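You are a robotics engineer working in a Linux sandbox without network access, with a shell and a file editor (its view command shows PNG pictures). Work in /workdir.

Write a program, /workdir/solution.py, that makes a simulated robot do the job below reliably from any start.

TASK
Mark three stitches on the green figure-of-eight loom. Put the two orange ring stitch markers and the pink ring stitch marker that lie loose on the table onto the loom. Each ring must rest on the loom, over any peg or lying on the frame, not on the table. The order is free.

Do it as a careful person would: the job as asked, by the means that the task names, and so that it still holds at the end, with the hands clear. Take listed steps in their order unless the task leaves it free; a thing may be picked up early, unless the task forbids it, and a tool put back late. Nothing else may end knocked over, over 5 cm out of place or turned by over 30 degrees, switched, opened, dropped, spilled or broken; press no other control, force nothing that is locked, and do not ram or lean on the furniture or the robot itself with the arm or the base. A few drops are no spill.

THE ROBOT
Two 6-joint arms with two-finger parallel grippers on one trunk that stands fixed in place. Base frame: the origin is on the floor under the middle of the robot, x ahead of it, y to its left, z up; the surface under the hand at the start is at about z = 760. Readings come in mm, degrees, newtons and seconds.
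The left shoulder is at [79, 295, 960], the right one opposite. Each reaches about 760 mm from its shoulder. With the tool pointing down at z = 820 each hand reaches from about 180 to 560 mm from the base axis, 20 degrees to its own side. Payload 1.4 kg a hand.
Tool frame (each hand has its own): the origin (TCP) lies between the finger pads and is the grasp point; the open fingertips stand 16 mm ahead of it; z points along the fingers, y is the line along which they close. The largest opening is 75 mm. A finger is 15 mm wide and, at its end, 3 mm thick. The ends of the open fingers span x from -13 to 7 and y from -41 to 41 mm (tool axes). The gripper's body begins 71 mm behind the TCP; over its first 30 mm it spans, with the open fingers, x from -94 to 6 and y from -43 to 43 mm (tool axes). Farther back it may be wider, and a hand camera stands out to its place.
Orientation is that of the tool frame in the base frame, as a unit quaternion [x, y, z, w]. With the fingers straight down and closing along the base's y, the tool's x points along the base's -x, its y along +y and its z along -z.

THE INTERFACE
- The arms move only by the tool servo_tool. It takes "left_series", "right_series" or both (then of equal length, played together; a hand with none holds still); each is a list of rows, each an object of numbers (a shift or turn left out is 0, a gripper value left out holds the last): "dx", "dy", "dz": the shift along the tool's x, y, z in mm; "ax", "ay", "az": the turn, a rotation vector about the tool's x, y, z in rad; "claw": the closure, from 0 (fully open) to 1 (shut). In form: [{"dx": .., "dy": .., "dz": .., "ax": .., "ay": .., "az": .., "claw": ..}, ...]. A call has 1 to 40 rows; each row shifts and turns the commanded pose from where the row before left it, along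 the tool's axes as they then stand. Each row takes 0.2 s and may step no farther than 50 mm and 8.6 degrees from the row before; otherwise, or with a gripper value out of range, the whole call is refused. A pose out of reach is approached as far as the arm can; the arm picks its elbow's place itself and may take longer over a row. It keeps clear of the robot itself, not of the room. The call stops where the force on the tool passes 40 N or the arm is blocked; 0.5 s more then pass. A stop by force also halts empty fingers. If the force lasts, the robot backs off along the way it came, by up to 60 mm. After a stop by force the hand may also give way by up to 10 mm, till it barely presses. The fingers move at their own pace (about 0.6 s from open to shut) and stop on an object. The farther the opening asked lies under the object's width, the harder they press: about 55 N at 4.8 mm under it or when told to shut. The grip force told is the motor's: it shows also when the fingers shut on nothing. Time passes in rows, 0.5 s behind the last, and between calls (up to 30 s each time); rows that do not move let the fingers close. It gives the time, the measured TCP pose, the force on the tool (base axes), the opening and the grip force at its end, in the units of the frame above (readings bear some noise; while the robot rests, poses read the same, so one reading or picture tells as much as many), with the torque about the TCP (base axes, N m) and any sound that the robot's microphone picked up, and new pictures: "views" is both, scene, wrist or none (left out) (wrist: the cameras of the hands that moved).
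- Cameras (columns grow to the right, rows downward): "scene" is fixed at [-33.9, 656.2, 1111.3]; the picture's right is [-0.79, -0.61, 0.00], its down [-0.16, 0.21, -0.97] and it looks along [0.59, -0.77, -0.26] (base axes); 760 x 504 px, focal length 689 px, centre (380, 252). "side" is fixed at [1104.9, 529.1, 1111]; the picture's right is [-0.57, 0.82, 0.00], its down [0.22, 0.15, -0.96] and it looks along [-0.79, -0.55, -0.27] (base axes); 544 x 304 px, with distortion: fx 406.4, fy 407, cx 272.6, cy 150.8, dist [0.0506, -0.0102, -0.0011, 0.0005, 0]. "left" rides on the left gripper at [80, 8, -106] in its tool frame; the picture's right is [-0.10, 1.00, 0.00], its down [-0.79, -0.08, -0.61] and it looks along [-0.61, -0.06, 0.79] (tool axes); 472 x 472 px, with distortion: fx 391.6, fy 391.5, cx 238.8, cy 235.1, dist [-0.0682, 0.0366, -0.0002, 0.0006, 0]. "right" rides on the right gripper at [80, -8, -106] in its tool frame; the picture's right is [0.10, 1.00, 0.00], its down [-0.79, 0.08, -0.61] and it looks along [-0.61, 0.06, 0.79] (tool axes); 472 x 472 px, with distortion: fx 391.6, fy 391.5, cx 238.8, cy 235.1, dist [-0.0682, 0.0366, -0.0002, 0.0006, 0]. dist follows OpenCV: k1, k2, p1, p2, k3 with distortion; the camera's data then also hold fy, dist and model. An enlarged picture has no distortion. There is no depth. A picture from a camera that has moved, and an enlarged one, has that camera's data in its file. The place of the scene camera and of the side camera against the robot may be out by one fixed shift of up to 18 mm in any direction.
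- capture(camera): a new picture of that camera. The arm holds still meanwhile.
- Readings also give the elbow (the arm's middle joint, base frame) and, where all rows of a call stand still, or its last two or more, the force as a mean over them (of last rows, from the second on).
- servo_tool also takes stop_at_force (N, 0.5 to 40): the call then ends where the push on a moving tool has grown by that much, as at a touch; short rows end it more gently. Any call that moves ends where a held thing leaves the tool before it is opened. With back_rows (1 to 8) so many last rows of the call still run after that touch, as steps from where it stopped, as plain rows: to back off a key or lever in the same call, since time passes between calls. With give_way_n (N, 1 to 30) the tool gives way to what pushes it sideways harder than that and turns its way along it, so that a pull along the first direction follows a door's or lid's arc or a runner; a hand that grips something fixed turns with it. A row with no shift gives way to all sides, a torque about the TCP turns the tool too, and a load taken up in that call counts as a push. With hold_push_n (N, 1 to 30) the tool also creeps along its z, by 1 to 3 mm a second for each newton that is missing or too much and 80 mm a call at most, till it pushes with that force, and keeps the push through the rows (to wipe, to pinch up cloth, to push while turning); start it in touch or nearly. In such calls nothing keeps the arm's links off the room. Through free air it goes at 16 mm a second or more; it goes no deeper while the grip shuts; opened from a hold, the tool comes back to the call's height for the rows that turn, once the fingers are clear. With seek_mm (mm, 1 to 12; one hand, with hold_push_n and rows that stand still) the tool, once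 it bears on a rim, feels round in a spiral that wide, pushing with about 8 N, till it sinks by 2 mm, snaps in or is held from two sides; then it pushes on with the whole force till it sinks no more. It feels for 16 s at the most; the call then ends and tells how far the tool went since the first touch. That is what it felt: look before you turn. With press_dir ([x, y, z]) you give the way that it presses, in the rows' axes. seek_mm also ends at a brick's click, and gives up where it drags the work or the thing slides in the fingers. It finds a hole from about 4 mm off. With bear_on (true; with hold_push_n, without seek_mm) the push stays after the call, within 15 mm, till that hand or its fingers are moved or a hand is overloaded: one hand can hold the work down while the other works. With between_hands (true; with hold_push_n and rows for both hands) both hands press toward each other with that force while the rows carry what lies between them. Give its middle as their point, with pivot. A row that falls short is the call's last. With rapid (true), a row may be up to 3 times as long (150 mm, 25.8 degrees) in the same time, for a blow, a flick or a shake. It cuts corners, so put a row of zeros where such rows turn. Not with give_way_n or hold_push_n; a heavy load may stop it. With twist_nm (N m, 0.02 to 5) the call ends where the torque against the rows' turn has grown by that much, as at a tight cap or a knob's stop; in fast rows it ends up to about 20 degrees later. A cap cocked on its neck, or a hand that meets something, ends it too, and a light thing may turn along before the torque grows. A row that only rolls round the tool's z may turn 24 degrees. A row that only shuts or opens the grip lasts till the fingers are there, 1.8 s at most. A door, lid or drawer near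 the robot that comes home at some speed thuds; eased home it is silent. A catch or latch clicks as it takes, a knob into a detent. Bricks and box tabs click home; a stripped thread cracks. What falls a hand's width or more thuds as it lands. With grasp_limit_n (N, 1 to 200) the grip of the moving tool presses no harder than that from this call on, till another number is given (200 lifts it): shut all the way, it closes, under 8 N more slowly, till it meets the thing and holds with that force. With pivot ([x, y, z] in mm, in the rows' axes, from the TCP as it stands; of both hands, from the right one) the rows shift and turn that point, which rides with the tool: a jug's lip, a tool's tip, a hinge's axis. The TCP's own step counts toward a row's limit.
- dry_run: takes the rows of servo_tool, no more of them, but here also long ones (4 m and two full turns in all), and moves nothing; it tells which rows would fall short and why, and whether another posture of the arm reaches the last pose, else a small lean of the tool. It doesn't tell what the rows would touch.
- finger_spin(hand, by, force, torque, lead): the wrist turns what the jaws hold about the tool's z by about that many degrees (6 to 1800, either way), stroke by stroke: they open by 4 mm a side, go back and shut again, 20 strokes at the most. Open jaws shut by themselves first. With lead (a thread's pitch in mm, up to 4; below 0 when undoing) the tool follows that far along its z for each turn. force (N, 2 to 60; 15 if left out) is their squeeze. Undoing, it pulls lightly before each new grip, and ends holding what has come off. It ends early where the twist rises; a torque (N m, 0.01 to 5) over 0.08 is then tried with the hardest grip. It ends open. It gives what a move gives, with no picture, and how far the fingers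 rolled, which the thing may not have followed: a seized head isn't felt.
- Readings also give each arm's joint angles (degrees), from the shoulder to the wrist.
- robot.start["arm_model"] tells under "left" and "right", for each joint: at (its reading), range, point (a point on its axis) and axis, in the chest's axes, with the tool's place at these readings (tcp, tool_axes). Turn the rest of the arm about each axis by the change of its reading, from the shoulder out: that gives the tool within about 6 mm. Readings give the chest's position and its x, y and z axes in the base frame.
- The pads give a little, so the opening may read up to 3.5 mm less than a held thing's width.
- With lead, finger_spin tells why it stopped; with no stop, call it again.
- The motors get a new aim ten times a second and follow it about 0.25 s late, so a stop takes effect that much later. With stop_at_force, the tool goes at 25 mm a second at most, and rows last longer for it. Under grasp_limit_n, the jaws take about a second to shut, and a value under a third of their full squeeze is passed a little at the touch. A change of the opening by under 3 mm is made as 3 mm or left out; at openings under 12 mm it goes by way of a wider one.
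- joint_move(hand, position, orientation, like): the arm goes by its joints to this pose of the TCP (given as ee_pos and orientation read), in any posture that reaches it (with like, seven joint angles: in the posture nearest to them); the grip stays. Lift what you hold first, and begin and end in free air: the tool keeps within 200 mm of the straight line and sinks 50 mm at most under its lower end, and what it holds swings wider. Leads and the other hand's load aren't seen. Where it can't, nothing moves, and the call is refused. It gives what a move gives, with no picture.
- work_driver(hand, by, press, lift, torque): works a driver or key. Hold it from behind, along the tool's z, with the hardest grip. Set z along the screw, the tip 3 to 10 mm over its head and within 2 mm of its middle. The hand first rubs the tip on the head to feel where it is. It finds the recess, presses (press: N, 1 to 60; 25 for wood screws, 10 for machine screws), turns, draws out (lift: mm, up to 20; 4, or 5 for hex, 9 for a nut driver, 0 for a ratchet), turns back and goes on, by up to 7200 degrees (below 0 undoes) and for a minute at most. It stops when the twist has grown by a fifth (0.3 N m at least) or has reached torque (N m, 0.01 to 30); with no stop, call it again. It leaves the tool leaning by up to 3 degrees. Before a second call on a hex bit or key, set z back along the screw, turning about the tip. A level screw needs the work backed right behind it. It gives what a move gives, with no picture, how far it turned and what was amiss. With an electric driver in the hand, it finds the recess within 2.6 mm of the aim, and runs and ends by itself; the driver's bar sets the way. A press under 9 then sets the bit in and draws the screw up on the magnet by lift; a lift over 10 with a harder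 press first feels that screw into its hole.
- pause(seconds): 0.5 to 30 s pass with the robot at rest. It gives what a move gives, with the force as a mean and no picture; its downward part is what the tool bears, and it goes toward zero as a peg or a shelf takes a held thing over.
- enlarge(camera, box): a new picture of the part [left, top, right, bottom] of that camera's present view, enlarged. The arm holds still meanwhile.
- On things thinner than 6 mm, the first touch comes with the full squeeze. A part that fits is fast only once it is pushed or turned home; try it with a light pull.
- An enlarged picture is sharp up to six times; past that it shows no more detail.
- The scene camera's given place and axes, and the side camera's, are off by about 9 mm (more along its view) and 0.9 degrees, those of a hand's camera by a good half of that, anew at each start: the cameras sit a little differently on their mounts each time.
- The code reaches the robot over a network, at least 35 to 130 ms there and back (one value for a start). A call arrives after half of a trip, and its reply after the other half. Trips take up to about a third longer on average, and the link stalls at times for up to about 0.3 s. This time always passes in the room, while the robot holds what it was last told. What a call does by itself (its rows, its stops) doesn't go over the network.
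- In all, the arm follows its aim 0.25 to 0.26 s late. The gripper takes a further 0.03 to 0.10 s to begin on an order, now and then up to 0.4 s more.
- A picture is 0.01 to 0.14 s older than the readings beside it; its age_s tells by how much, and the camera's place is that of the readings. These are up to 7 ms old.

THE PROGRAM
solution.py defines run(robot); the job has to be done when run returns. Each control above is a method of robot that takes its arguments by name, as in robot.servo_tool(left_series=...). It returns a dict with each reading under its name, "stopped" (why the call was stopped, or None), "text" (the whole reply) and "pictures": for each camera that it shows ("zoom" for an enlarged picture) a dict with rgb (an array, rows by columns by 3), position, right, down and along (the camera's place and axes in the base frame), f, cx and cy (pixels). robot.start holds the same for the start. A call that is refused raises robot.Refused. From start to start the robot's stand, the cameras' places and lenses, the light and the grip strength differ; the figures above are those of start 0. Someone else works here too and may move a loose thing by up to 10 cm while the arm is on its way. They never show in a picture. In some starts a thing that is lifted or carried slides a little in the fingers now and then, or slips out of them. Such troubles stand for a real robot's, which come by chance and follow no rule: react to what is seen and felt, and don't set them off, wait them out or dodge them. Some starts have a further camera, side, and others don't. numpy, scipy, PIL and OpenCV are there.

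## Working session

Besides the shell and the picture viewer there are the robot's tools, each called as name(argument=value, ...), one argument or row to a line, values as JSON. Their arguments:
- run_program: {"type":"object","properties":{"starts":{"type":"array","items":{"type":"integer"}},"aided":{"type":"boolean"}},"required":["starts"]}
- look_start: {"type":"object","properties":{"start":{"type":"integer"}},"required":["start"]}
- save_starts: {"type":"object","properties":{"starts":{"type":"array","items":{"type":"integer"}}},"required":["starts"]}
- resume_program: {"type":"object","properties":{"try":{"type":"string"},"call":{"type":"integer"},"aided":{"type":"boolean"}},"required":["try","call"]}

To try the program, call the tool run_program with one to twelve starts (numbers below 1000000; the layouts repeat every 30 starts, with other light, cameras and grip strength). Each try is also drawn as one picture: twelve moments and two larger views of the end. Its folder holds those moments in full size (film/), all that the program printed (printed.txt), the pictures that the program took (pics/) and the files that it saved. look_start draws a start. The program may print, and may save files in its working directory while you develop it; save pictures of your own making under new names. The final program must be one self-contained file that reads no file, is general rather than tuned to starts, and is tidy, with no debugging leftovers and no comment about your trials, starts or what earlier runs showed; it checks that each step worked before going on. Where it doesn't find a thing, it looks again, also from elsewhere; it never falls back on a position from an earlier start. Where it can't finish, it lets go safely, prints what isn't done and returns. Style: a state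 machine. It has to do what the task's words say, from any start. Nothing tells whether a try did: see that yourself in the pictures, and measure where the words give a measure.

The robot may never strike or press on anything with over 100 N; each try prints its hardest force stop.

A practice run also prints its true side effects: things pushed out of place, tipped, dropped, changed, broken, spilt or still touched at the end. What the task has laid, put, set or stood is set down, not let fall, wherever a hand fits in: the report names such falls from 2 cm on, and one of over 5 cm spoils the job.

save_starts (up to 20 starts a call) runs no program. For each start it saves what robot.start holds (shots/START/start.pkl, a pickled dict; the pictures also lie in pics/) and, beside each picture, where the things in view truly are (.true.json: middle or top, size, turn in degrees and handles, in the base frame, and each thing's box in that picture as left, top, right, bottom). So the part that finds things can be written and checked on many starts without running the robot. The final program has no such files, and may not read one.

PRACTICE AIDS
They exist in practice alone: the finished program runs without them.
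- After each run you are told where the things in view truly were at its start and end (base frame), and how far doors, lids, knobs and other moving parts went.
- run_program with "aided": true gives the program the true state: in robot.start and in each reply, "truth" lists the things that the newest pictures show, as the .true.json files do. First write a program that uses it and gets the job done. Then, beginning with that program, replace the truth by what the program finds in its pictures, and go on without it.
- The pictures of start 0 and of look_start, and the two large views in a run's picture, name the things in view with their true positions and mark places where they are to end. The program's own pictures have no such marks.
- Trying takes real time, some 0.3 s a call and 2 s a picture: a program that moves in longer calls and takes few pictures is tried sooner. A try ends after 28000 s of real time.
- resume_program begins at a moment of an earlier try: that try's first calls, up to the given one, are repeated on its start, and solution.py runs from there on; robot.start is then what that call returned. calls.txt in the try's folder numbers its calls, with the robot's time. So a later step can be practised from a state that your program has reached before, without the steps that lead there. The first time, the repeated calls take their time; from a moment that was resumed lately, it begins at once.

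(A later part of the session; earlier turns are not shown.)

```bash
cd /workdir && wc -l src/main.py && cat build.sh && sed -n 1,330p src/main.py
```

```text
1118 src/main.py
#!/bin/sh
cat /workdir/src/main.py /workdir/dev/dbg.py "$@" > /workdir/solution.py
"""Puts the loose orange and pink ring stitch markers over pegs of the green loom.

One hand at a time does the work, guided by its own camera. The ring's known size gives
depth, the rings on the table give the true vertical, and the pegs are found by their
ball heads. Lengths are in mm, angles in rad, places in the base frame.
"""
from collections import Counter
from dataclasses import dataclass, replace

import cv2
import numpy as np
from scipy import ndimage
from scipy.optimize import least_squares
from scipy.spatial.transform import Rotation

WANTED = Counter(orange=2, pink=1)

TABLE_Z = 760.0                 # first guess; measured on the rings
RING_R, TUBE_R = 6.0, 0.88      # a ring's centre line and its wire
HEAD_R, HEAD_Z = 2.55, 32.0     # a peg's ball and its height over the table
RAIL_Z = 11.0                   # the frame that carries the pegs
PITCH = (15.0, 20.0)            # least and greatest distance of neighbouring pegs

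UP = np.array([0.0, 0.0, 1.0])
TIP = np.array([0.0, 0.0, 16.0])    # between the fingers' ends, in the tool frame
OPEN_GAP, RELEASE_GAP = 75.0, 22.0
GRIP_N = 10.0
ARM_GIVE = 6.0                  # what the soft joints take up of a push that slides the loom
SURVEY_Z, MAP_Z, HOVER_Z, CARRY_Z = 105.0, 70.0, 50.0, 43.0     # fingertips over the table
MAX_PICKS, MAX_MAPS, MAX_NUDGES = 16, 8, 2

# Against friction, each joint's command has to lie this far from the middle of its dead band.
DEAD_BAND = np.radians([0.14, 0.72, 0.24, 0.2, 0.18, 0.26])
DEAD_BAND_MIDDLE = np.radians([0.0, -0.15, 0.0, 0.0, 0.0, 0.0])


class OutOfReach(Exception):
    """The arm has no posture for the pose that was asked for."""


# ---------------------------------------------------------------- geometry

def turn(vector):
    return Rotation.from_rotvec(vector).as_matrix()


def turn_of(matrix):
    return Rotation.from_matrix(matrix).as_rotvec()


def down(yaw):
    """The tool's axes with the fingers straight down and its -x heading along yaw."""
    return turn(UP * yaw) @ np.diag([-1.0, 1.0, -1.0])


def wrap(angle):
    return (angle + np.pi) % (2 * np.pi) - np.pi


def unit(vector):
    return vector / np.linalg.norm(vector, axis=-1, keepdims=True)


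def apart(a, b):
    """Horizontal distance."""
    return np.linalg.norm((np.asarray(a) - b)[..., :2], axis=-1)


def at_height(point, z):
    return np.array([point[0], point[1], z])


def across(normal):
    first = unit(np.cross([0.0, 1.0, 0.0] if abs(normal[1]) < 0.9 else [1.0, 0.0, 0.0], normal))
    return first, np.cross(normal, first)


def circle(centre, radius, normal=UP, count=36):
    first, second = across(normal)
    angle = np.linspace(0, 2 * np.pi, count, endpoint=False)[:, None]
    return centre + radius * (np.cos(angle) * first + np.sin(angle) * second)


def grid(centre, half, step, normal=UP):
    first, second = across(normal)
    ticks = np.arange(-round(half / step), round(half / step) + 1) * step
    return centre + ticks[None, :, None] * first + ticks[:, None, None] * second


def clearance(points, tip, yaw, back, inner, outer):
    """Least distance of the points from the two fingers, seen from above."""
    if len(points) == 0:
        return np.inf
    local = (points - tip) @ down(yaw)
    x, y = local[:, 0], abs(local[:, 1])
    return np.hypot(x - x.clip(-back, 6), y - y.clip(inner, outer)).min()


# ---------------------------------------------------------------- pictures

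def redness(rgb):
    return (rgb[..., 0] - rgb[..., 1]) / (rgb[..., 0] + rgb[..., 1] + 30)


def is_green(rgb):
    return ((rgb[..., 1] - rgb[..., 2]) / (rgb[..., 1] + rgb[..., 2] + 20) > 0.18) & (redness(rgb) < 0.04)


def sample(image, pixels):
    pixels = pixels.astype(np.float32)
    flat = pixels.ndim == 2
    values = cv2.remap(image, pixels[None] if flat else pixels, None, cv2.INTER_LINEAR,
                       borderMode=cv2.BORDER_REPLICATE)
    return values[0] if flat else values


class View:
    """A picture with its camera's place; axes holds right, down and along as columns."""

    def __init__(self, picture, position=None, axes=None):
        if position is None:
            position = picture["position"]
            axes = np.stack([picture[name] for name in ("right", "down", "along")], 1)
        self.position, self.axes = position, axes
        self.rgb = picture["rgb"].astype(np.float32)
        self.size = np.array(self.rgb.shape[1::-1])
        self.focal = np.array([picture["f"], picture.get("fy", picture["f"])])
        self.centre = np.array([picture["cx"], picture["cy"]])
        self.dist = np.asarray(picture.get("dist", np.zeros(5)), float)

    def project(self, points):
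        local = (points - self.position) @ self.axes
        x, y = local[..., 0] / local[..., 2], local[..., 1] / local[..., 2]
        if self.dist.any():
            k1, k2, p1, p2, k3 = self.dist[:5]
            r = x * x + y * y
            gain = 1 + r * (k1 + r * (k2 + r * k3))
            x, y = (x * gain + 2 * p1 * x * y + p2 * (r + 2 * x * x),
                    y * gain + p1 * (r + 2 * y * y) + 2 * p2 * x * y)
        return self.centre + self.focal * np.stack([x, y], -1)

    def rays(self, pixels):
        scaled = (np.asarray(pixels, float) - self.centre) / self.focal
        flat = cv2.undistortPoints(scaled.reshape(-1, 1, 2), np.eye(3), self.dist).reshape(scaled.shape)
        return unit(flat @ self.axes[:, :2].T + self.axes[:, 2])

    def on_plane(self, pixels, z):
        rays = self.rays(pixels)
        return self.position + rays * (z - self.position[2]) / np.minimum(rays[..., 2:], -0.05)

    def sees(self, points, margin=0.0):
        pixels = self.project(points)
        ahead = unit(points - self.position) @ self.axes[:, 2] > 0.7
        return ahead & ((pixels >= margin) & (pixels <= self.size - 1 - margin)).all(-1)

    def scale(self, point):
        """Pixels per mm at the point."""
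        return self.focal[0] / max((point - self.position) @ self.axes[:, 2], 50.0)

    def slant(self, points):
        """Angle between the line of sight and the vertical."""
        return np.arccos(unit(self.position - points)[..., 2])

    def smooth(self, sigma=1.0):
        return cv2.GaussianBlur(self.rgb, (0, 0), sigma)

    def green_at(self, points):
        return is_green(sample(self.smooth(), self.project(points))) & self.sees(points)


# ---------------------------------------------------------------- rings

@dataclass(eq=False)
class Ring:
    centre: np.ndarray
    normal: np.ndarray
    cover: float                    # the share of the circle that was seen
    hidden: float                   # the share that lies behind the loom
    colour: str
    green_inside: float
    green_around: float
    obstacles: np.ndarray = None    # the loom nearby, relative to the centre
    placed: bool = False

    @property
    def tilt(self):
        return np.arccos(min(1.0, abs(self.normal[2])))

    def lies_flat(self, table):
        return self.tilt < 0.3 and self.centre[2] - table < 4.5


@dataclass
class Hold:
    yaw: float
    gap: float
    inset: float    # how far the ring lies towards the fingers' front edge

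    def tip(self, centre, z):
        return at_height(centre - self.inset * down(self.yaw)[:, 0], z)


def ring_spots(view, centre, half, normal=UP, least=0.02, gaps=2):
    """Places on a plane where the picture shows a reddish circle of a ring's size, best first.

    So many of its twelve parts as gaps tells may be missing at no cost.
    """
    points = grid(centre, half + 12, 1.0, normal)
    red = redness(view.smooth(max(0.6, 0.4 * view.scale(centre))))
    plane = cv2.GaussianBlur(sample(red, view.project(points)) * view.sees(points), (0, 0), 0.8)

    def shifted(radius, angle):
        shift = np.float32([[1, 0, -radius * np.cos(angle)], [0, 1, -radius * np.sin(angle)]])
        return cv2.warpAffine(plane, shift, plane.shape[::-1])

    votes = [shifted(RING_R, angle) - np.maximum(shifted(RING_R - 5, angle), shifted(RING_R + 5, angle))
             for angle in np.linspace(0, 2 * np.pi, 12, endpoint=False)]
    score = np.sort(votes, 0)[gaps:gaps + 6].mean(0)
    peaks = (score == ndimage.maximum_filter(score, 11)) & (score > least)
    peaks &= np.linalg.norm(points - centre, axis=-1) <= half
    return points[peaks][np.argsort(-score[peaks])]


def red_spots(view, centre, half):
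    """Places on a level plane where the picture shows something thin and reddish, strongest first."""
    points = grid(centre, half, 1.0)
    plane = sample(redness(view.smooth(0.7)), view.project(points)) * view.sees(points)
    thin = np.minimum(ndimage.white_tophat(plane, 7) - 0.08, plane - 0.04).clip(0)
    score = ndimage.gaussian_filter(thin, 5.0)
    peaks = (score == ndimage.maximum_filter(score, 13)) & (score > 0.002)
    return points[peaks][np.argsort(-score[peaks])]


def peak(curves, low, high):
    """Place and height of each curve's highest point between low and high."""
    index = np.arange(curves.shape[1])
    allowed = (index >= np.reshape(low, (-1, 1))) & (index <= np.reshape(high, (-1, 1)))
    best = np.where(allowed, curves, -np.inf).argmax(1).clip(1, len(index) - 2)
    before, top, after = (curves[np.arange(len(curves)), best + step] for step in (-1, 0, 1))
    return best + np.clip(0.5 * (before - after) / np.minimum(before - 2 * top + after, -1e-9), -1, 1), top


def wire_offsets(red, outline, width, span):
    """How far the wire's middle lies off an outline, in pixels, and how distinct its edges are."""
    fine = 10
    tangent = (np.roll(outline, -1, 0) - np.roll(outline, 1, 0)) / 2
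    outward = unit(tangent[:, ::-1] * [1, -1])
    middle = int((span + 2) * fine)
    line = (np.arange(-middle, middle + 1) / fine * width)[None, :, None] * outward[:, None]
    profile = np.mean([sample(red, (outline + k * tangent)[:, None] + line) for k in np.linspace(-0.4, 0.4, 5)], 0)
    slope = ndimage.gaussian_filter1d(profile, max(1.0, fine / width), axis=1, order=1)
    rise, fall = slope[:, :-2 * fine], -slope[:, 2 * fine:]
    start, _ = peak(np.minimum(rise, fall) + 0.25 * (rise + fall),
                    middle - fine - span * fine, middle - fine + span * fine)
    first, rising = peak(slope, start - 3, start + 3)
    second, falling = peak(-slope, start + 2 * fine - 3, start + 2 * fine + 3)
    return outward, ((first + second) / 2 - middle) / fine * width, np.minimum(rising, falling)


def fit_ring(view, centre, normal):
    """Fits a ring of the known size to the wire's edges; what they leave open stays near the rough pose given."""
    red = view.rgb[..., 0] - view.rgb[..., 1]
    rough = np.r_[centre[2], normal]

    def moved(step):
        first, second = across(normal)
        return centre + step[:3], unit(normal + step[3] * first + step[4] * second)

    def outline(step):
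        place, axis = moved(step)
        points = circle(np.zeros(3), RING_R, normal, 90)
        return view.project(place + points @ turn(np.cross(normal, axis)).T)

    for span in (3.0, 1.5, 0.6, 0.4):
        scale, step = view.scale(centre), np.zeros(5)
        start = outline(step)
        outward, offset, strength = wire_offsets(red, start, TUBE_R * scale, span)
        distinct = strength >= min(0.15 * np.percentile(strength, 85), strength.max())

        def miss(step):
            drift = (np.hstack(moved(step))[2:] - rough) * [0.012, 0.3, 0.3, 0.3]
            return np.r_[(((outline(step) - start) * outward).sum(1) - offset) / scale, drift]

        for _ in range(4):
            misses = miss(step)
            slopes = np.stack([(miss(step + 1e-3 * axis) - misses) / 1e-3 for axis in np.eye(5)], 1)
            error = misses[:-4]
            spread = max(1.5 * np.median(abs(error[distinct])), 0.01)
            weighted = slopes.T * np.r_[distinct / (1 + (error / (2 * spread)) ** 2), np.ones(4)]
            step = step - np.linalg.solve(weighted @ slopes + 1e-4 * np.eye(5), weighted @ misses)
        error = miss(step)[:-4]
        centre, normal = moved(step)

    smooth = view.smooth()
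    inside, wire, outside = (sample(smooth, view.project(circle(centre, RING_R + shift, normal, 90)))
                             for shift in (-2.5, 0.0, 2.5))
    reddish = redness(wire) - np.maximum(redness(inside), redness(outside)) > 0.05
    cover = min((distinct & (abs(error) < 0.15)).mean(), reddish.mean())
    r, g, b = np.median(wire[reddish] if reddish.any() else wire, 0)
    return Ring(centre, normal, cover, is_green(wire).mean(), "pink" if b - g > -0.12 * (r - g) else "orange",
                is_green(inside).mean(), is_green(outside).mean())


def any_tilt():
    """Normals that between them come near to every way a ring can lie, level first."""
    return [UP, *(turn(axis) @ UP for tilt in (0.65, 1.25) for axis in circle(np.zeros(3), tilt, count=6))]


def ring_near(view, guess, slack, depth_slack, normals):
    """The ring that the picture shows near the guess, or None."""
    fits = (fit_ring(view, spot, normal) for normal in normals
            for spot in [*ring_spots(view, guess, slack, normal, 0.01, 4)[:2], guess])
    best = None
    for ring in fits:
        plain = ring.cover > 0.5 or ring.cover > 0.25 and ring.cover + ring.hidden > 0.75
        if plain and abs(ring.centre[2] - guess[2]) < depth_slack:
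            if best is None or ring.cover > best.cover:
                best = ring
            if best.cover > 0.75:
                break
    return best


# ---------------------------------------------------------------- pegs

@dataclass
class Peg:
    head: np.ndarray
    yaw: float              # the fingers pass on both sides of the row at this heading
    others: np.ndarray      # the heads around it, relative to its own
```

```bash
cd /workdir && sed -n 330,720p src/main.py
```

```text
    others: np.ndarray      # the heads around it, relative to its own
    strain: float = 0.0
    rough: bool = False     # seen only from too far off to tell it from its neighbours later


def frame_around(view, place):
    """The points of the table around the place that the loom's frame covers; the slim pegs hide no room."""
    points, disc = grid(place, 58, 1.0), np.hypot(*np.mgrid[-3:4, -3:4]) < 3.5
    foot, top = (ndimage.binary_closing(view.green_at(points + z * UP), disc) for z in (1.0, 0.65 * RAIL_Z))
    return points[ndimage.binary_opening(foot & top, disc)]


def edge_field(view, scale):
    """Direction of the colour edges as a doubled angle, nearly independent of their contrast."""
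    image = np.log(view.smooth(max(0.8, 0.07 * scale)) + 12)
    gx, gy = cv2.Sobel(image, -1, 1, 0) / 8, cv2.Sobel(image, -1, 0, 1) / 8
    tensor = np.stack([(gx * gx - gy * gy).sum(2), (2 * gx * gy).sum(2), (gx * gx + gy * gy).sum(2)], -1)
    tensor = cv2.GaussianBlur(tensor, (0, 0), max(0.8, 0.08 * scale))
    return tensor[..., :2] / (tensor[..., 2:] + 3 * np.median(tensor[..., 2]) + 1e-7)


def head_scores(view, field, points):
    """How well the edges outline a peg's ball at each of the points: 1 at best."""
    sight = unit(points - view.position)
    right = unit(np.cross(view.axes[:, 1], sight))
    middle = view.project(points)
    a = view.project(points + HEAD_R * right) - middle
    b = view.project(points + HEAD_R * np.cross(sight, right)) - middle
    angles = np.linspace(0, 2 * np.pi, 40, endpoint=False)
    total = sum(sample(field, middle + np.cos(t) * a + np.sin(t) * b) @ np.float32([np.cos(2 * t), np.sin(2 * t)])
                for t in angles)
    return total / len(angles)


def find_heads(views, z):
    """The peg heads at height z that the views show."""
    found = []
    for view in views:
        points = view.on_plane(np.stack(np.meshgrid(*map(np.arange, view.size)), -1), z)
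        scale = view.scale(view.on_plane(view.size / 2, z))
        score = head_scores(view, edge_field(view, scale), points)
        peaks = (score == ndimage.maximum_filter(score, int(4 * scale))) & (score > 0.55)
        found += [(value, head) for value, head in zip(score[peaks], points[peaks])
                  if view.sees(head, HEAD_R * scale) and view.slant(head) > 0.22
                  and view.green_at(circle(head, 1.5)).mean() > 0.5]
    heads = []
    for _, head in sorted(found, key=lambda pair: -pair[0]):
        if all(apart(head, other) > 13.5 for other in heads):
            heads.append(head)
    return np.array(heads)


def pegs_among(heads):
    """The heads that stand in a row, each with the headings at which the fingers get past the others."""
    pegs = []
    for head in heads:
        others = (heads - head)[apart(heads, head) > 0]
        distance = apart(others, 0)
        beside = others[(distance > PITCH[0]) & (distance < PITCH[1])]
        for neighbour in beside:
            yaw = np.arctan2(neighbour[1], neighbour[0])
            in_row = (unit(beside) @ unit(neighbour) < -0.93).any()
            if in_row and clearance(others, np.zeros(3), yaw, 29, RING_R + TUBE_R, 18) > HEAD_R + 1.5:
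                pegs.append(Peg(head, yaw, others[distance < 45]))
    return pegs


def track_peg(view, peg, slack):
    """Where the peg's head is now, from the fit of it and its neighbours to the picture, or None."""
    step = 0.125
    field = edge_field(view, view.scale(peg.head))
    shifts = grid(np.zeros(3), slack, step)
    scores = []
    for head in peg.head + np.vstack([np.zeros(3), peg.others]):
        seen = view.sees(head + shifts, 0.5 * HEAD_R * view.scale(head))
        if seen.any():
            scores.append(head_scores(view, field, head + shifts) * seen)
    if not scores:
        return None
    total = sum(ndimage.maximum_filter(score, 9).clip(0.25) for score in scores)
    best = shifts.reshape(-1, 3)[ndimage.uniform_filter(total, 3).argmax()]
    close = apart(shifts, best) < 1.0
    found = np.array([shifts[close][score[close].argmax()] for score in scores])
    weight = np.array([score[close].max() for score in scores]).clip(0.35) - 0.35
    if (weight > 0).sum() < 2 or weight.sum() < 0.35:
        return None
    return peg.head + np.average(found, 0, weight)


# ---------------------------------------------------------------- fingertips

def find_fingertip(view, sign, gap):
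    """The pixel of a finger's front inner corner; the view is given in the tool frame."""
    image = np.log(view.smooth(1.5).max(2) + 10)
    slope = np.stack(np.gradient(image)[::-1], -1)
    slope /= np.linalg.norm(slope, axis=-1, keepdims=True) + 0.03
    corner = TIP + [6, sign * gap / 2, 0]
    sections = ((0.0, (0.1, 2.6), (-1.4, -11)), (1.2, (0.0, 3.0), (0, -13)), (14.0, (0.3, 5.2), (0, -26)))
    body = corner + np.array([[x, sign * y, -height] for height, ys, xs in sections for y in ys for x in xs])
    scale = view.scale(corner)
    half = int(7 * scale)
    outline = cv2.convexHull((view.project(body) - view.project(corner) + half).astype(np.float32))
    shape = np.zeros((2 * half + 1, 2 * half + 1), np.uint8)
    cv2.fillConvexPoly(shape, np.round(outline * 16).astype(np.int32), 255, cv2.LINE_AA, 4)
    shape = cv2.GaussianBlur(shape.astype(np.float32) / 255, (0, 0), 1.5)
    distance = np.hypot(*(np.indices(shape.shape) - half)) / scale
    kernel = -np.stack(np.gradient(shape)[::-1], -1) * ((distance < 6.5) / (1 + (distance / 3) ** 2))[..., None]
    score = sum(cv2.filter2D(slope[..., i], -1, kernel[..., i].astype(np.float32), borderType=cv2.BORDER_CONSTANT)
                for i in (0, 1))
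    return np.array(np.unravel_index(score.argmax(), score.shape)[::-1], float)


# ---------------------------------------------------------------- arms

class Chain:
    """An arm's kinematics as the robot itself reckons them."""

    def __init__(self, start, side):
        model = start["arm_model"][side]
        chest, origin = np.array(start["chest axes"]).T, np.array(start["chest position"])
        self.used = np.linalg.norm(model["axis"], axis=1) > 0.5
        self.rest = np.radians(model["at"])[self.used]
        self.limits = np.radians(model["range"])[self.used] + np.radians([2, -2])
        self.limits[2, 0] = np.radians(30)      # a stretched elbow can't be steered finely
        self.points = np.array(model["point"])[self.used] @ chest.T + origin
        self.axes = unit(np.array(model["axis"])[self.used] @ chest.T)
        self.tcp = chest @ model["tcp"] + origin
        self.tool = Rotation.from_matrix(chest @ np.array(model["tool_axes"]).T).as_matrix()
        self.base = self.points[0]
        self.hub = self.tool.T @ (self.points[-1] - self.tcp) * [1, 1, 0]   # on the last joint's axis

    def forward(self, joints):
        """The TCP, the tool's axes and the Jacobian."""
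        rotation, shift, axes, points = np.eye(3), np.zeros(3), [], []
        for axis, point, step in zip(self.axes, self.points, turn(self.axes * (joints - self.rest)[:, None])):
            axes.append(rotation @ axis)
            points.append(rotation @ point + shift)
            shift = shift + rotation @ (point - step @ point)
            rotation = rotation @ step
        tcp = rotation @ self.tcp + shift
        return tcp, rotation @ self.tool, np.hstack([np.cross(axes, tcp - np.array(points)), axes]).T

    def seed(self, place, axes):
        """A posture that faces the place, with the wrist rolled towards the axes."""
        joints = self.rest.copy()
        wanted, present = place - self.base, self.points[-1] - self.base
        joints[0] += wrap(np.arctan2(wanted[1], wanted[0]) - np.arctan2(present[1], present[0])) * self.axes[0, 2]
        _, tool, jacobian = self.forward(joints)
        joints[-1] += turn_of(axes @ tool.T) @ jacobian[3:, -1]
        return joints


class Hand:
    """One arm with its gripper and camera. Its poses are those of the point between the fingers' ends."""

    def __init__(self, robot, side):
        self.robot, self.side = robot, side
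        self.chain = Chain(robot.start, side)
        self.lens = robot.start["pictures"][side]
        camera = View(self.lens)
        tool = Rotation.from_quat(robot.start[side + "_orientation"]).as_matrix()
        self.camera_place = tool.T @ (camera.position - robot.start[side + "_ee_pos"])
        self.camera_axes = Rotation.from_matrix(tool.T @ camera.axes).as_matrix()
        self.calibrated = self.levelled = False
        self.lean = np.zeros(3)     # true against read orientation; turns with the first joint
        self.table = TABLE_Z
        self.read(robot.start)
        self.command = self.joints.copy()
        self.load = None            # the held ring, in the tool's axes and from the fingertips

    # -- where the hand is

    def read(self, reply):
        joints = np.radians(reply[self.side + "_joint angles"])[self.chain.used]
        tcp, _, jacobian = self.chain.forward(joints)
        self.joints = joints + np.linalg.pinv(jacobian[:3]) @ (reply[self.side + "_ee_pos"] - tcp)
        self.gap = reply[self.side + "_finger_gap"]
        self.tip, self.axes, _ = self.pose(self.joints)

    def pose(self, joints):
        tcp, tool, jacobian = self.chain.forward(joints)
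        axes = turn(turn(self.chain.axes[0] * joints[0]) @ self.lean) @ tool
        return tcp + tool @ self.chain.hub + axes @ (TIP - self.chain.hub), axes, jacobian

    @property
    def yaw(self):
        return np.arctan2(-self.axes[1, 0], -self.axes[0, 0])

    def heading_to(self, place):
        return np.arctan2(*(place - self.chain.base)[1::-1])

    def inverse(self, tip, axes, joints):
        for _ in range(25):
            place, tool, jacobian = self.pose(joints)
            miss = np.r_[tip - place, turn_of(axes @ tool.T)]
            if abs(miss[:3]).max() < 0.01 and abs(miss[3:]).max() < 1e-4:
                return joints
            step = np.linalg.lstsq(jacobian, miss, rcond=None)[0]
            joints = joints + step * min(1.0, 0.4 / max(abs(step).max(), 1e-9))
        raise OutOfReach

    def posture(self, tip, yaw, margin=0.0):
        joints = wrap(self.inverse(tip, down(yaw), self.chain.seed(tip, down(yaw))))
        low, high = self.chain.limits.T
        if ((joints < low + margin) | (joints > high - margin)).any():
            raise OutOfReach
        return joints

    def strain(self, place, yaw, *heights):
        """How hard the place is to reach at these heights: 0 with a well-bent elbow, infinite if not at all."""
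        try:
            elbow = min(self.posture(at_height(place, self.table + height), yaw, 0.07)[2] for height in heights)
        except OutOfReach:
            return np.inf
        return max(0.0, 55 - np.degrees(elbow))

    # -- moving it

    def move(self, tip, yaw=None, pressing=False):
        """Takes the fingertips there, evenly in height; tells whether they have come near."""
        goal = self.posture(tip, self.yaw if yaw is None else yaw)
        count = int(np.ceil(max(np.linalg.norm(tip - self.tip) / 20, abs(goal - self.joints).max() / 0.08, 1)))
        joints, commands = self.joints, []
        for share in np.arange(1, count + 1) / count:
            between = self.joints + (goal - self.joints) * share
            place, axes, _ = self.pose(between)
            following = self.inverse(at_height(place, self.tip[2] + (tip[2] - self.tip[2]) * share), axes, between)
            way = np.sign(following - joints) * (abs(following - joints) > 0.0007 / count)
            commands.append(following + DEAD_BAND_MIDDLE + way * DEAD_BAND)
            joints = following
        # The arm works towards its command only while that changes, so it ends with two tiny dips.
        raised = commands[-1] + np.linalg.lstsq(self.chain.forward(goal)[2], [0, 0, 0.3, 0, 0, 0], rcond=None)[0]
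        if not self.follow(commands + [raised, commands[-1]] * 2):
            self.command = self.joints.copy()
            return False
        miss = np.linalg.norm(tip - self.tip)
        if not pressing and miss < 10:
            # The robot's own command drifts from the one kept here, and the miss shows by how much.
            self.command = self.command - np.clip(miss / 8, 0.3, 0.7) * (goal - self.joints)
        return miss < 7

    def follow(self, commands):
        """Sends the joint commands as steps of the tool; tells whether they ran to their end."""
        lead_in = np.linspace(self.command, commands[0], 2 + int(abs(commands[0] - self.command).max() / 0.09))
        commands = [*lead_in[1:-1], *commands]
        for first in range(0, len(commands), 40):
            rows = []
            tcp, tool, _ = self.chain.forward(self.command)
            for command in commands[first:first + 40]:
                next_tcp, next_tool, _ = self.chain.forward(command)
                values = np.r_[tool.T @ (next_tcp - tcp), turn_of(tool.T @ next_tool)]
                rows.append(dict(zip(("dx", "dy", "dz", "ax", "ay", "az"), values.tolist())))
                tcp, tool = next_tcp, next_tool
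            reply = self.robot.servo_tool(**{self.side + "_series": rows})
            self.read(reply)
            self.command = command
            if reply["stopped"]:
                return False
        return True

    def rise(self, height):
        if self.tip[2] < self.table + height - 4:
            self.move(at_height(self.tip, self.table + height))

    def park(self):
        outward = np.sign(self.chain.base[1])
        self.rise(HOVER_Z)
        self.move(at_height(self.chain.base + [210, 80 * outward, 0], self.table + 200), 0.3 * outward)

    def grip(self, gap):
        row, self.load = {"claw": 1 - gap / OPEN_GAP}, None
        self.read(self.robot.servo_tool(**{self.side + "_series": [row]}, grasp_limit_n=GRIP_N))

    @property
    def holds(self):
        return -3.7 < self.gap - 2 * (RING_R + TUBE_R) < 1.5

    # -- looking with it

    def view(self, picture):
        return View(picture, self.tip + self.axes @ (self.camera_place - TIP), self.axes @ self.camera_axes)

    def capture(self):
        return self.robot.capture(camera=self.side)["pictures"][self.side]

    def enlarge(self, pixel, size):
        half = int(np.clip(size, 80, 300) / 2)
        x, y = np.clip(np.round(pixel), half, np.array(self.lens["rgb"].shape[1::-1]) - half).astype(int).tolist()
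        return self.robot.enlarge(camera=self.side, box=[x - half, y - half, x + half, y + half])["pictures"]["zoom"]

    def close_up(self, point, width):
        """An enlarged view, at least that wide, around the point."""
        camera = self.view(self.lens)
        return self.view(self.enlarge(camera.project(point), width * camera.scale(point)))

    def look_at(self, focus, height, yaw):
        """Brings the focus into the free part of the picture, just ahead of the fingertips."""
        for ahead in (0.48, 0.75):
            for heading in yaw + np.radians(sorted(range(-165, 181, 15), key=abs)):
                behind = self.camera_place[0] - ahead * (height + TIP[2] - self.camera_place[2])
                place = focus - down(heading)[:, 0] * behind
                if self.strain(place, heading, height) < np.inf:
                    self.rise(HOVER_Z)
                    self.move(at_height(place, self.table + height), heading)
                    return True
        return False

    def calibrate(self):
        """Finds the camera's true place against the fingertips, which it sees at several openings."""
        camera, rays, corners = View(self.lens, self.camera_place, self.camera_axes), [], []
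        for gap in (24, 50, OPEN_GAP):
            self.grip(gap)
            for sign in (-1, 1):
                corners.append(TIP + [6, sign * self.gap / 2, 0])
                view = View(self.enlarge(camera.project(corners[-1]), 80), camera.position, camera.axes)
                rays.append(view.rays(find_fingertip(view, sign, self.gap)))
        rays, corners = np.array(rays), np.array(corners)

        def miss(change, used=slice(None)):
            rolled = rays[used] @ turn(camera.axes[:, 2] * change[3]).T
            return np.cross(rolled, corners[used] - camera.position - change[:3])

        for left_out in [None, *range(len(rays))]:
            used = np.arange(len(rays)) != left_out
            change = least_squares(lambda x: miss(x, used).ravel(), np.zeros(4)).x
            if np.linalg.norm(miss(change, used), axis=1).max() < 0.35 and abs(change[:3]).max() < 12:
                self.camera_place = camera.position + change[:3]
                self.camera_axes = turn(camera.axes[:, 2] * change[3]) @ camera.axes
                self.calibrated = True
                return

    def find_ring(self, guess, slack, normals=(UP,), pressing=False):
        """The resting ring near the guess, or None. One that lies flat on the table also levels the hand."""
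        view = self.close_up(guess, 2 * slack + 20)
        ring = ring_near(view, guess, slack, HEAD_Z + 6, normals)
        if ring is None:
            return None
        flat = ring.cover > 0.8 and max(ring.green_inside, ring.green_around) < 0.1 and ring.tilt < 0.17
        if flat and view.slant(ring.centre) > 0.2 and not pressing:
            centre, normal = self.axes.T @ (ring.centre - self.tip), self.axes.T @ ring.normal
            correction = np.cross(ring.normal, UP) * (0.6 if self.levelled else 1.0)
            self.lean = self.lean + turn(-self.chain.axes[0] * self.joints[0]) @ correction
            self.tip, self.axes, _ = self.pose(self.joints)
            ring.centre, ring.normal = self.tip + self.axes @ centre, self.axes @ normal
            self.table = ring.centre[2] - TUBE_R
            self.levelled = True
        return ring

    def held_ring(self, view):
        """The ring between the fingers, or None. It is measured anew only if it has moved in them."""
        if not self.holds:
            return None
        if self.load:
            ring = self.carried()
            wire = [redness(sample(view.smooth(), view.project(circle(ring.centre, RING_R + shift, ring.normal))))
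                    for shift in (-0.45, 0.45)]
            if (np.min(wire, 0) > 0.1).mean() > 0.55:
                return ring
        normals = [turn(self.axes[:, 1] * angle) @ UP for angle in (0.0, 0.4, -0.4, 0.9)]
        ring = ring_near(view, self.tip + UP, 8, 8, normals)
        if ring:
            self.load = replace(ring, centre=(ring.centre - self.tip) @ self.axes, normal=ring.normal @ self.axes)
        return ring

    def carried(self):
        """The held ring as it last sat in the fingers."""
        return replace(self.load, centre=self.tip + self.axes @ self.load.centre, normal=self.axes @ self.load.normal)


# ---------------------------------------------------------------- the job

class Job:
    """The state machine: each state does one step, checks it and returns the next state."""

    def __init__(self, robot):
        self.robot = robot
        self.hand, self.idle = Hand(robot, "left"), Hand(robot, "right")
        self.loom = np.empty((0, 3))    # where green was seen
        self.hints = []                 # where rings were seen last
        self.likely, self.around = [], []   # what this round of looking has still to visit
        self.seen = []                  # and the rings that it has found
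        self.pegs, self.mapped = [], []     # free pegs, and the places searched for them
        self.failures = []              # place and heading of each pick that came to nothing
        self.ring = self.peg = self.hold = self.push = None
        self.picks = self.nudges = self.hand_changes = self.mishaps = 0

    def run(self):
        state = self.prepare
        while state:
            try:
                state = state()
```

```bash
cd /workdir && sed -n 720,1118p src/main.py
```

```text
                state = state()
            except (OutOfReach, self.robot.Refused) as error:
                print(f"{state.__name__} failed: {error!r}")
                self.mishaps += 1
                if state == self.finish:
                    return
                state = self.recover if self.mishaps < 8 else self.finish

    @property
    def missing(self):
        return WANTED - Counter(ring.colour for ring in self.seen if ring.placed)

    @property
    def to_fetch(self):
        return [ring for ring in self.seen if not ring.placed and self.missing[ring.colour]]

    def expect_ring_at(self, place):
        self.hints = [hint for hint in self.hints if apart(hint, self.ring.centre) > 12] + [place]

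    def note_loom(self, view):
        points = grid(at_height(view.on_plane(view.size / 2, self.hand.table), self.hand.table + RAIL_Z), 400, 5.0)
        green = ndimage.binary_opening(view.green_at(points), np.ones((2, 2)))
        if green.any():
            self.loom = points[green]

    def on_loom(self, ring):
        """Weighs how far the ring's lowest point is off the table and how much of the loom shows under it."""
        lowest = ring.centre[2] - RING_R * np.sin(ring.tilt) - TUBE_R - self.hand.table
        green = ring.green_inside + ring.green_around
        return len(ring.obstacles) > 0 and lowest + 6 * green > 12.5

    # -- finding things

    def prepare(self):
        """Gets a first idea from the start pictures and chooses the hand that is nearer to the rings."""
        for name in ("scene", "left", "right"):
            view = View(self.robot.start["pictures"][name])
            self.note_loom(view)
            if name != "scene":
                centre = view.on_plane(view.size / 2, TABLE_Z + TUBE_R)
                self.hints += list(ring_spots(view, centre, 320, least=0.035)[:3])
        if self.hints and len(self.loom):
            focus = np.median(self.hints, 0)
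            if apart(self.idle.chain.base, focus) < apart(self.hand.chain.base, focus):
                self.hand, self.idle = self.idle, self.hand
        self.idle.park()
        return self.begin_round

    def begin_round(self):
        """Lays out a round of looking: first where rings were seen, from several sides, then ever farther around."""
        hand = self.hand
        middle = at_height(np.mean(self.hints or list(self.loom) or [hand.tip], 0), hand.table)
        around = grid(middle, 270, 90).reshape(-1, 3)
        around = sorted(around[around[:, 0] > 200], key=lambda place: apart(place, middle))
        self.likely = [(middle, hand.yaw)] + [(hint, hand.heading_to(hint)) for hint in self.hints[::-1]]
        self.around = [(hint, hand.heading_to(hint) + side) for side in (1.2, -1.2) for hint in self.hints[-1:]]
        self.around += [(place, hand.heading_to(place)) for place in around]
        self.seen = []
        return self.survey

    def survey(self):
        """Looks from one viewpoint after the other until every ring is accounted for or there is one to fetch."""
        hand = self.hand
        complete = not WANTED - Counter(ring.colour for ring in self.seen)
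        if complete or not self.likely and (self.to_fetch or not self.around):
            unseen = [hint for hint in self.hints if all(apart(hint, ring.centre) > 12 for ring in self.seen)]
            self.hints = [ring.centre for ring in self.seen] + ([] if complete else unseen[-2:])
            print(f"{WANTED.total() - self.missing.total()} on the loom, {len(self.to_fetch)} to fetch")
            return self.plan if self.missing else self.finish
        focus, yaw = (self.likely or self.around).pop(0)
        if hand.look_at(focus, SURVEY_Z, yaw):
            if not hand.calibrated:
                hand.calibrate()
            elif hand.gap < OPEN_GAP - 5:
                hand.grip(OPEN_GAP)
            if hand.calibrated:
                self.take_in(self.rings_in_view(at_height(focus, hand.table + TUBE_R)))
        return self.survey

    def rings_in_view(self, focus):
        """Takes a picture and looks closely at each place in it that may be a ring."""
        hand, picture, rings = self.hand, self.hand.capture(), []
        view = hand.view(picture)
        spots = [*ring_spots(view, focus, 170)[:5], *red_spots(view, focus, 110)[:4]]
        for pixel in map(view.project, spots):
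            view = hand.view(picture)
            guess = view.on_plane(pixel, hand.table + TUBE_R)
            if any(apart(view.on_plane(view.project(ring.centre), guess[2]), guess) < 7 for ring in rings):
                continue
            ring = hand.find_ring(guess, 8, any_tilt())
            if ring and all(apart(other.centre, ring.centre) > 7 or other.colour != ring.colour for other in rings):
                rings.append(ring)
            if Counter(ring.colour for ring in rings) >= WANTED:
                break
        view = hand.view(picture)
        for ring in rings:
            ring.obstacles = frame_around(view, at_height(ring.centre, hand.table)) - ring.centre
            ring.placed = self.on_loom(ring)
        self.note_loom(view)
        return rings

    def take_in(self, rings):
        """Adds what one viewpoint showed; of two sightings of one ring, the fuller one is kept."""
        pairs = [(old, new) for old in self.seen for new in rings if old.colour == new.colour]
        self.seen, paired = self.seen + rings, set()
        for old, new in sorted(pairs, key=lambda pair: apart(pair[0].centre, pair[1].centre)):
            if apart(old.centre, new.centre) < 22 and not paired & {old, new}:
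                paired |= {old, new}
                self.seen.remove(old if old.cover < new.cover else new)

    def map_pegs(self):
        """Finds the free pegs around the chosen one, or else in the nearest part of the loom not yet searched."""
        hand, places = self.hand, self.loom
        for done in self.mapped:
            places = places[apart(places, done) > 55]
        if len(self.mapped) >= MAX_MAPS or not (self.peg or len(places)):
            return self.change_hand
        if self.peg:
            focus, yaw = self.peg.head, self.peg.yaw
        else:
            way = apart(places, self.ring.centre) + 0.7 * apart(places, hand.chain.base).clip(400)
            focus, yaw = places[way.argmin()], hand.yaw
        self.mapped.append(focus)
        self.pegs = [peg for peg in self.pegs if not peg.rough]
        if not hand.look_at(focus, MAP_Z, yaw):
            return self.plan
        wide, z = hand.view(hand.capture()), hand.table + HEAD_Z
        green = is_green(wide.smooth())
        tiles = [hand.view(hand.enlarge([x, y], 140)) for y in (70, 175, 280) for x in (126, 236, 346)
                 if green[y - 55:y + 55, x - 55:x + 55].mean() > 0.12]
        for peg in pegs_among(find_heads(tiles, z)):
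            foot = circle(at_height(peg.head, hand.table + RAIL_Z + 1), 3.6)
            peg.strain = hand.strain(peg.head, peg.yaw, RAIL_Z, CARRY_Z)
            peg.rough = apart(peg.head, hand.tip) + 45 * abs(wrap(peg.yaw - hand.yaw)) > 65
            free = np.any([tile.green_at(foot) for tile in tiles], 0).mean() > 0.85
            if free and not (peg.rough and apart(self.mapped, peg.head).min() < 45):
                self.pegs.append(peg)
        return self.plan

    # -- deciding

    def plan(self):
        """Chooses the next ring, the peg for it and the way to hold it."""
        if self.picks >= MAX_PICKS:
            return self.finish
        for self.ring in sorted(self.to_fetch, key=self.ring_cost):
            self.peg = min((peg for peg in self.pegs if self.peg_cost(peg) < np.inf), key=self.peg_cost, default=None)
            if self.peg is None or self.peg.rough:
                return self.map_pegs
            self.hold = self.choose_hold()
            if self.hold and self.ring.lies_flat(self.hand.table) and len(self.failed_at(self.ring)) < 2:
                return self.approach
            self.push = self.choose_push()
            if self.push:
                return self.make_room
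            if self.hold:
                return self.approach
        return self.change_hand

    def failed_at(self, ring):
        """The headings with which picking the ring up has failed."""
        return [yaw for place, yaw in self.failures if apart(place, ring.centre) < 12]

    def ring_cost(self, ring):
        """The ring with the shortest way goes first, so that none is carried over another."""
        pegs = [peg.head for peg in self.pegs if peg.strain < 10]
        return apart(pegs or self.loom, ring.centre).min(initial=500) + 60 * len(self.failed_at(ring))

    def peg_cost(self, peg):
        """Near pegs are best, in the row that faces the ring, in easy reach and with no marker beside them."""
        marker = apart(self.hints, peg.head).min()
        if marker < 11:
            return np.inf
        side = down(peg.yaw)[:, 1]
        behind_a_row = (peg.others @ side * np.sign((self.ring.centre - peg.head) @ side) > 20).any()
        return (apart(peg.head, self.ring.centre) / 2 + 70 * behind_a_row + 50 * (marker < 25) + 4 * peg.strain
                + 25 * peg.rough + 20 * abs(wrap(peg.yaw - self.hand.yaw)))

    def choose_hold(self):
        """The way to hold the ring that keeps the fingers off the loom and the other rings, or None."""
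        ring = self.ring
        frame = ring.centre + ring.obstacles
        rings = np.array([point for other in self.to_fetch if other is not ring
                          for point in circle(other.centre, RING_R + TUBE_R)])

        def cost(hold):
            tip = hold.tip(ring.centre, 0)
            room = min(clearance(frame, tip, hold.yaw, 36, RING_R, hold.gap / 2 + 5),
                       clearance(rings, tip, hold.yaw, 8, RING_R, hold.gap / 2 + 4) + 1.5)
            if room < 1.5:
                return np.inf
            tried = sum(abs(wrap(hold.yaw - yaw)) < 0.3 for yaw in self.failed_at(ring))
            return (max(0, 7 - room) + self.hand.strain(tip, hold.yaw, 0, HOVER_Z) / 10
                    + abs(hold.yaw - self.peg.yaw) + (hold.gap < 24) + hold.inset / 2 + 2 * tried)

        best = min((Hold(self.peg.yaw + change, gap, inset) for change in np.radians(np.arange(-170, 181, 10))
                    for gap, inset in ((24, 0), (19, 0), (24, 3), (19, 3))), key=cost)
        return best if cost(best) < np.inf else None

    def choose_push(self):
        """Start, end and heading of a short push that takes the loom off the ring, or None."""
        ring, hand = self.ring, self.hand
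        distance = apart(ring.obstacles, 0)
        near = distance.min(initial=np.inf)
        if self.nudges >= MAX_NUDGES or not 1 < near < 20:
            return None
        way = unit(at_height(ring.obstacles[distance < near + 5].mean(0), 0))
        headings = np.arctan2(way[1], way[0]) + np.array([-0.5, 0.5]) * np.pi
        for ahead in (22, 35, -35):
            for yaw in sorted(headings, key=lambda yaw: abs(wrap(yaw - hand.yaw))):
                start = -ahead * down(yaw)[:, 0] - (18 - near) * way
                room = clearance(ring.obstacles, start, yaw, 30, 0, 4.5)
                ends = ring.centre + start + np.outer([0, room + ARM_GIVE + np.clip(22 - near, 8, 15)], way)
                if 6 < room < 25 and all(hand.strain(end, yaw, 0, HOVER_Z) < np.inf for end in ends):
                    return *ends, yaw
        return None

    def change_hand(self):
        """Hands the work over to the other arm, when this one can't see or reach what is left."""
        self.hand_changes += 1
        if self.hand_changes > 4:
            return self.finish
        self.hand.park()
        self.hand, self.idle = self.idle, self.hand
        self.pegs, self.mapped = [], []
        print(f"changing to the {self.hand.side} hand")
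        return self.begin_round

    # -- picking a ring up

    def make_room(self):
        """Eases the loom aside with the shut fingers, so that a ring against it comes to lie flat and free."""
        hand, (start, end, yaw) = self.hand, self.push
        self.nudges += 1
        self.pegs, self.mapped = [], []
        print("easing the loom away from a ring")
        hand.grip(0)
        hand.move(at_height(start, hand.table + HOVER_Z), yaw)
        if hand.move(at_height(start, hand.table + 5), yaw):
            hand.move(at_height(end, hand.table + 5), yaw, pressing=True)
            hand.move(at_height(start, hand.table + 15), yaw)
        return self.recover

    def approach(self):
        """Comes down over the ring in steps, each steered by a new look at it."""
        hand, hold, centre = self.hand, self.hold, self.ring.centre
        self.picks += 1
        hand.grip(hold.gap)
        hand.move(hold.tip(centre, hand.table + HOVER_Z), hold.yaw)
        heights, slack = [20, 9, 3], 14
        for _ in range(9):
            ring = hand.find_ring(centre, slack)
            if ring is None or apart(ring.centre, self.ring.centre) > 15:
                return self.pick_failed("the ring is not to be seen where it was")
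            centre, slack = ring.centre, 7
            height = hand.tip[2] - hand.table
            if height > 25 or apart(hold.tip(centre, 0), hand.tip) < (2.0 if height < 6 else 3.0):
                if not heights:
                    self.ring.centre = centre
                    return self.grasp
                height = heights.pop(0)
            if not hand.move(hold.tip(centre, hand.table + max(height - 1, 3)), hold.yaw):
                return self.pick_failed("something is in the fingers' way")
        return self.pick_failed("the hand does not settle over the ring")

    def grasp(self):
        """Sets the fingertips down on the table on both sides of the ring and closes them."""
        hand, hold, centre = self.hand, self.hold, self.ring.centre
        hand.move(hold.tip(centre, hand.table - 5), hold.yaw, pressing=True)
        ring = hand.find_ring(centre, 7, pressing=True)
        centre = ring.centre if ring else centre
        if apart(hold.tip(centre, 0), hand.tip) > 4.5 or hand.tip[2] - centre[2] > 2.5:
            return self.pick_failed("the fingers are not down beside the ring")
        hand.grip(0)
        if not hand.holds:
            return self.pick_failed(f"missed the ring: the fingers are {hand.gap} mm apart")
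        return self.lift

    def lift(self):
        hand = self.hand
        hand.move(at_height(hand.tip, hand.table + CARRY_Z), self.hold.yaw)
        return self.fault_in_hand(hand.close_up(hand.tip, 30)) or self.carry

    def fault_in_hand(self, view):
        """The state that deals with a ring that is lost or askew in the fingers; None if it sits well."""
        if not self.hand.holds:
            return self.note_slip
        ring = self.hand.held_ring(view)
        if ring is None or ring.tilt > 0.45:
            print("the ring does not sit level in the fingers")
            return self.put_back
        return None

    # -- putting it on its peg

    def carry(self):
        hand, peg = self.hand, self.peg
        peg.head = at_height(peg.head, hand.table + HEAD_Z)
        hand.move(at_height(peg.head + hand.tip - hand.carried().centre, hand.table + CARRY_Z), peg.yaw)
        return self.thread

    def thread(self):
        """Lowers the ring over the peg's head, steered by both in one picture."""
        hand, peg, slack = self.hand, self.peg, 7.5
        for _ in range(14):
            view = hand.close_up(hand.tip + 2 * hand.axes[:, 0], 46)
            fault = self.fault_in_hand(view)
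            if fault:
                return fault
            head = track_peg(view, peg, slack)
            if head is None:
                print("the peg is not where it was")
                self.pegs, self.mapped = [], []
                return self.put_back
            peg.head, slack = head, 5.0
            ring = hand.carried().centre
            height, miss = ring[2] - head[2], apart(ring, head)
            if height < -2.5:
                return self.lower if miss < RING_R else self.put_back
            if height > 7:
                goal = max(height - 4, 5.0)
            elif height > 2.5 and miss > 1.4:
                goal = 5.0 if miss < 3 else 8.0
            else:
                goal = height - 5
            hand.move(hand.tip + head + goal * UP - ring, peg.yaw)
        return self.put_back

    def lower(self):
        """Takes the ring down the peg's shaft until it is on the frame."""
        hand, peg = self.hand, self.peg
        seat = hand.table + RAIL_Z + TUBE_R
        for _ in range(5):
            ring = hand.carried().centre
            hand.move(hand.tip + at_height(peg.head, max(ring[2] - 8, seat)) - ring, peg.yaw)
            if not hand.holds:
                return self.note_slip
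            if hand.carried().centre[2] < seat + 2.5:
                break
            view = hand.close_up(hand.tip + 2 * hand.axes[:, 0], 46)
            hand.held_ring(view)
            head = track_peg(view, peg, 4.0)
            peg.head = peg.head if head is None else head
        return self.release

    def release(self):
        hand = self.hand
        hand.grip(RELEASE_GAP)
        self.expect_ring_at(at_height(self.peg.head, hand.table + RAIL_Z + TUBE_R))
        self.hand_changes = 0
        hand.rise(HOVER_Z)
        print(f"{self.ring.colour} ring set down over a peg")
        return self.begin_round

    # -- when something has gone wrong, and the end

    def pick_failed(self, reason):
        print(reason)
        self.failures.append((self.ring.centre, self.hold.yaw))
        return self.recover

    def note_slip(self):
        print("the ring has left the fingers")
        self.expect_ring_at(at_height(self.hand.tip, self.hand.table + RAIL_Z / 2))
        return self.recover

    def put_back(self):
        """Lays the ring back where it came from, which also levels it."""
        hand, hold = self.hand, self.hold
        hand.rise(CARRY_Z)
        for height in (CARRY_Z, 6, -3):
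            hand.move(hold.tip(self.ring.centre, hand.table + height), hold.yaw, pressing=height < 0)
        hand.grip(hold.gap)
        return self.recover

    def recover(self):
        """Empties the hand, draws it straight up and looks at everything anew."""
        hand = self.hand
        if hand.holds:
            return self.put_back
        if hand.gap < 15:
            hand.grip(RELEASE_GAP)
        hand.rise(HOVER_Z)
        return self.begin_round

    def finish(self):
        if self.missing:
            print("not done: " + " and ".join(f"{count} {colour}" for colour, count in self.missing.items())
                  + " ring marker(s) not on the loom")
        else:
            print("done: all three ring markers rest on the loom")
        if self.hand.holds:
            self.put_back()
        self.hand.park()
        return None


def run(robot):
    Job(robot).run()
```

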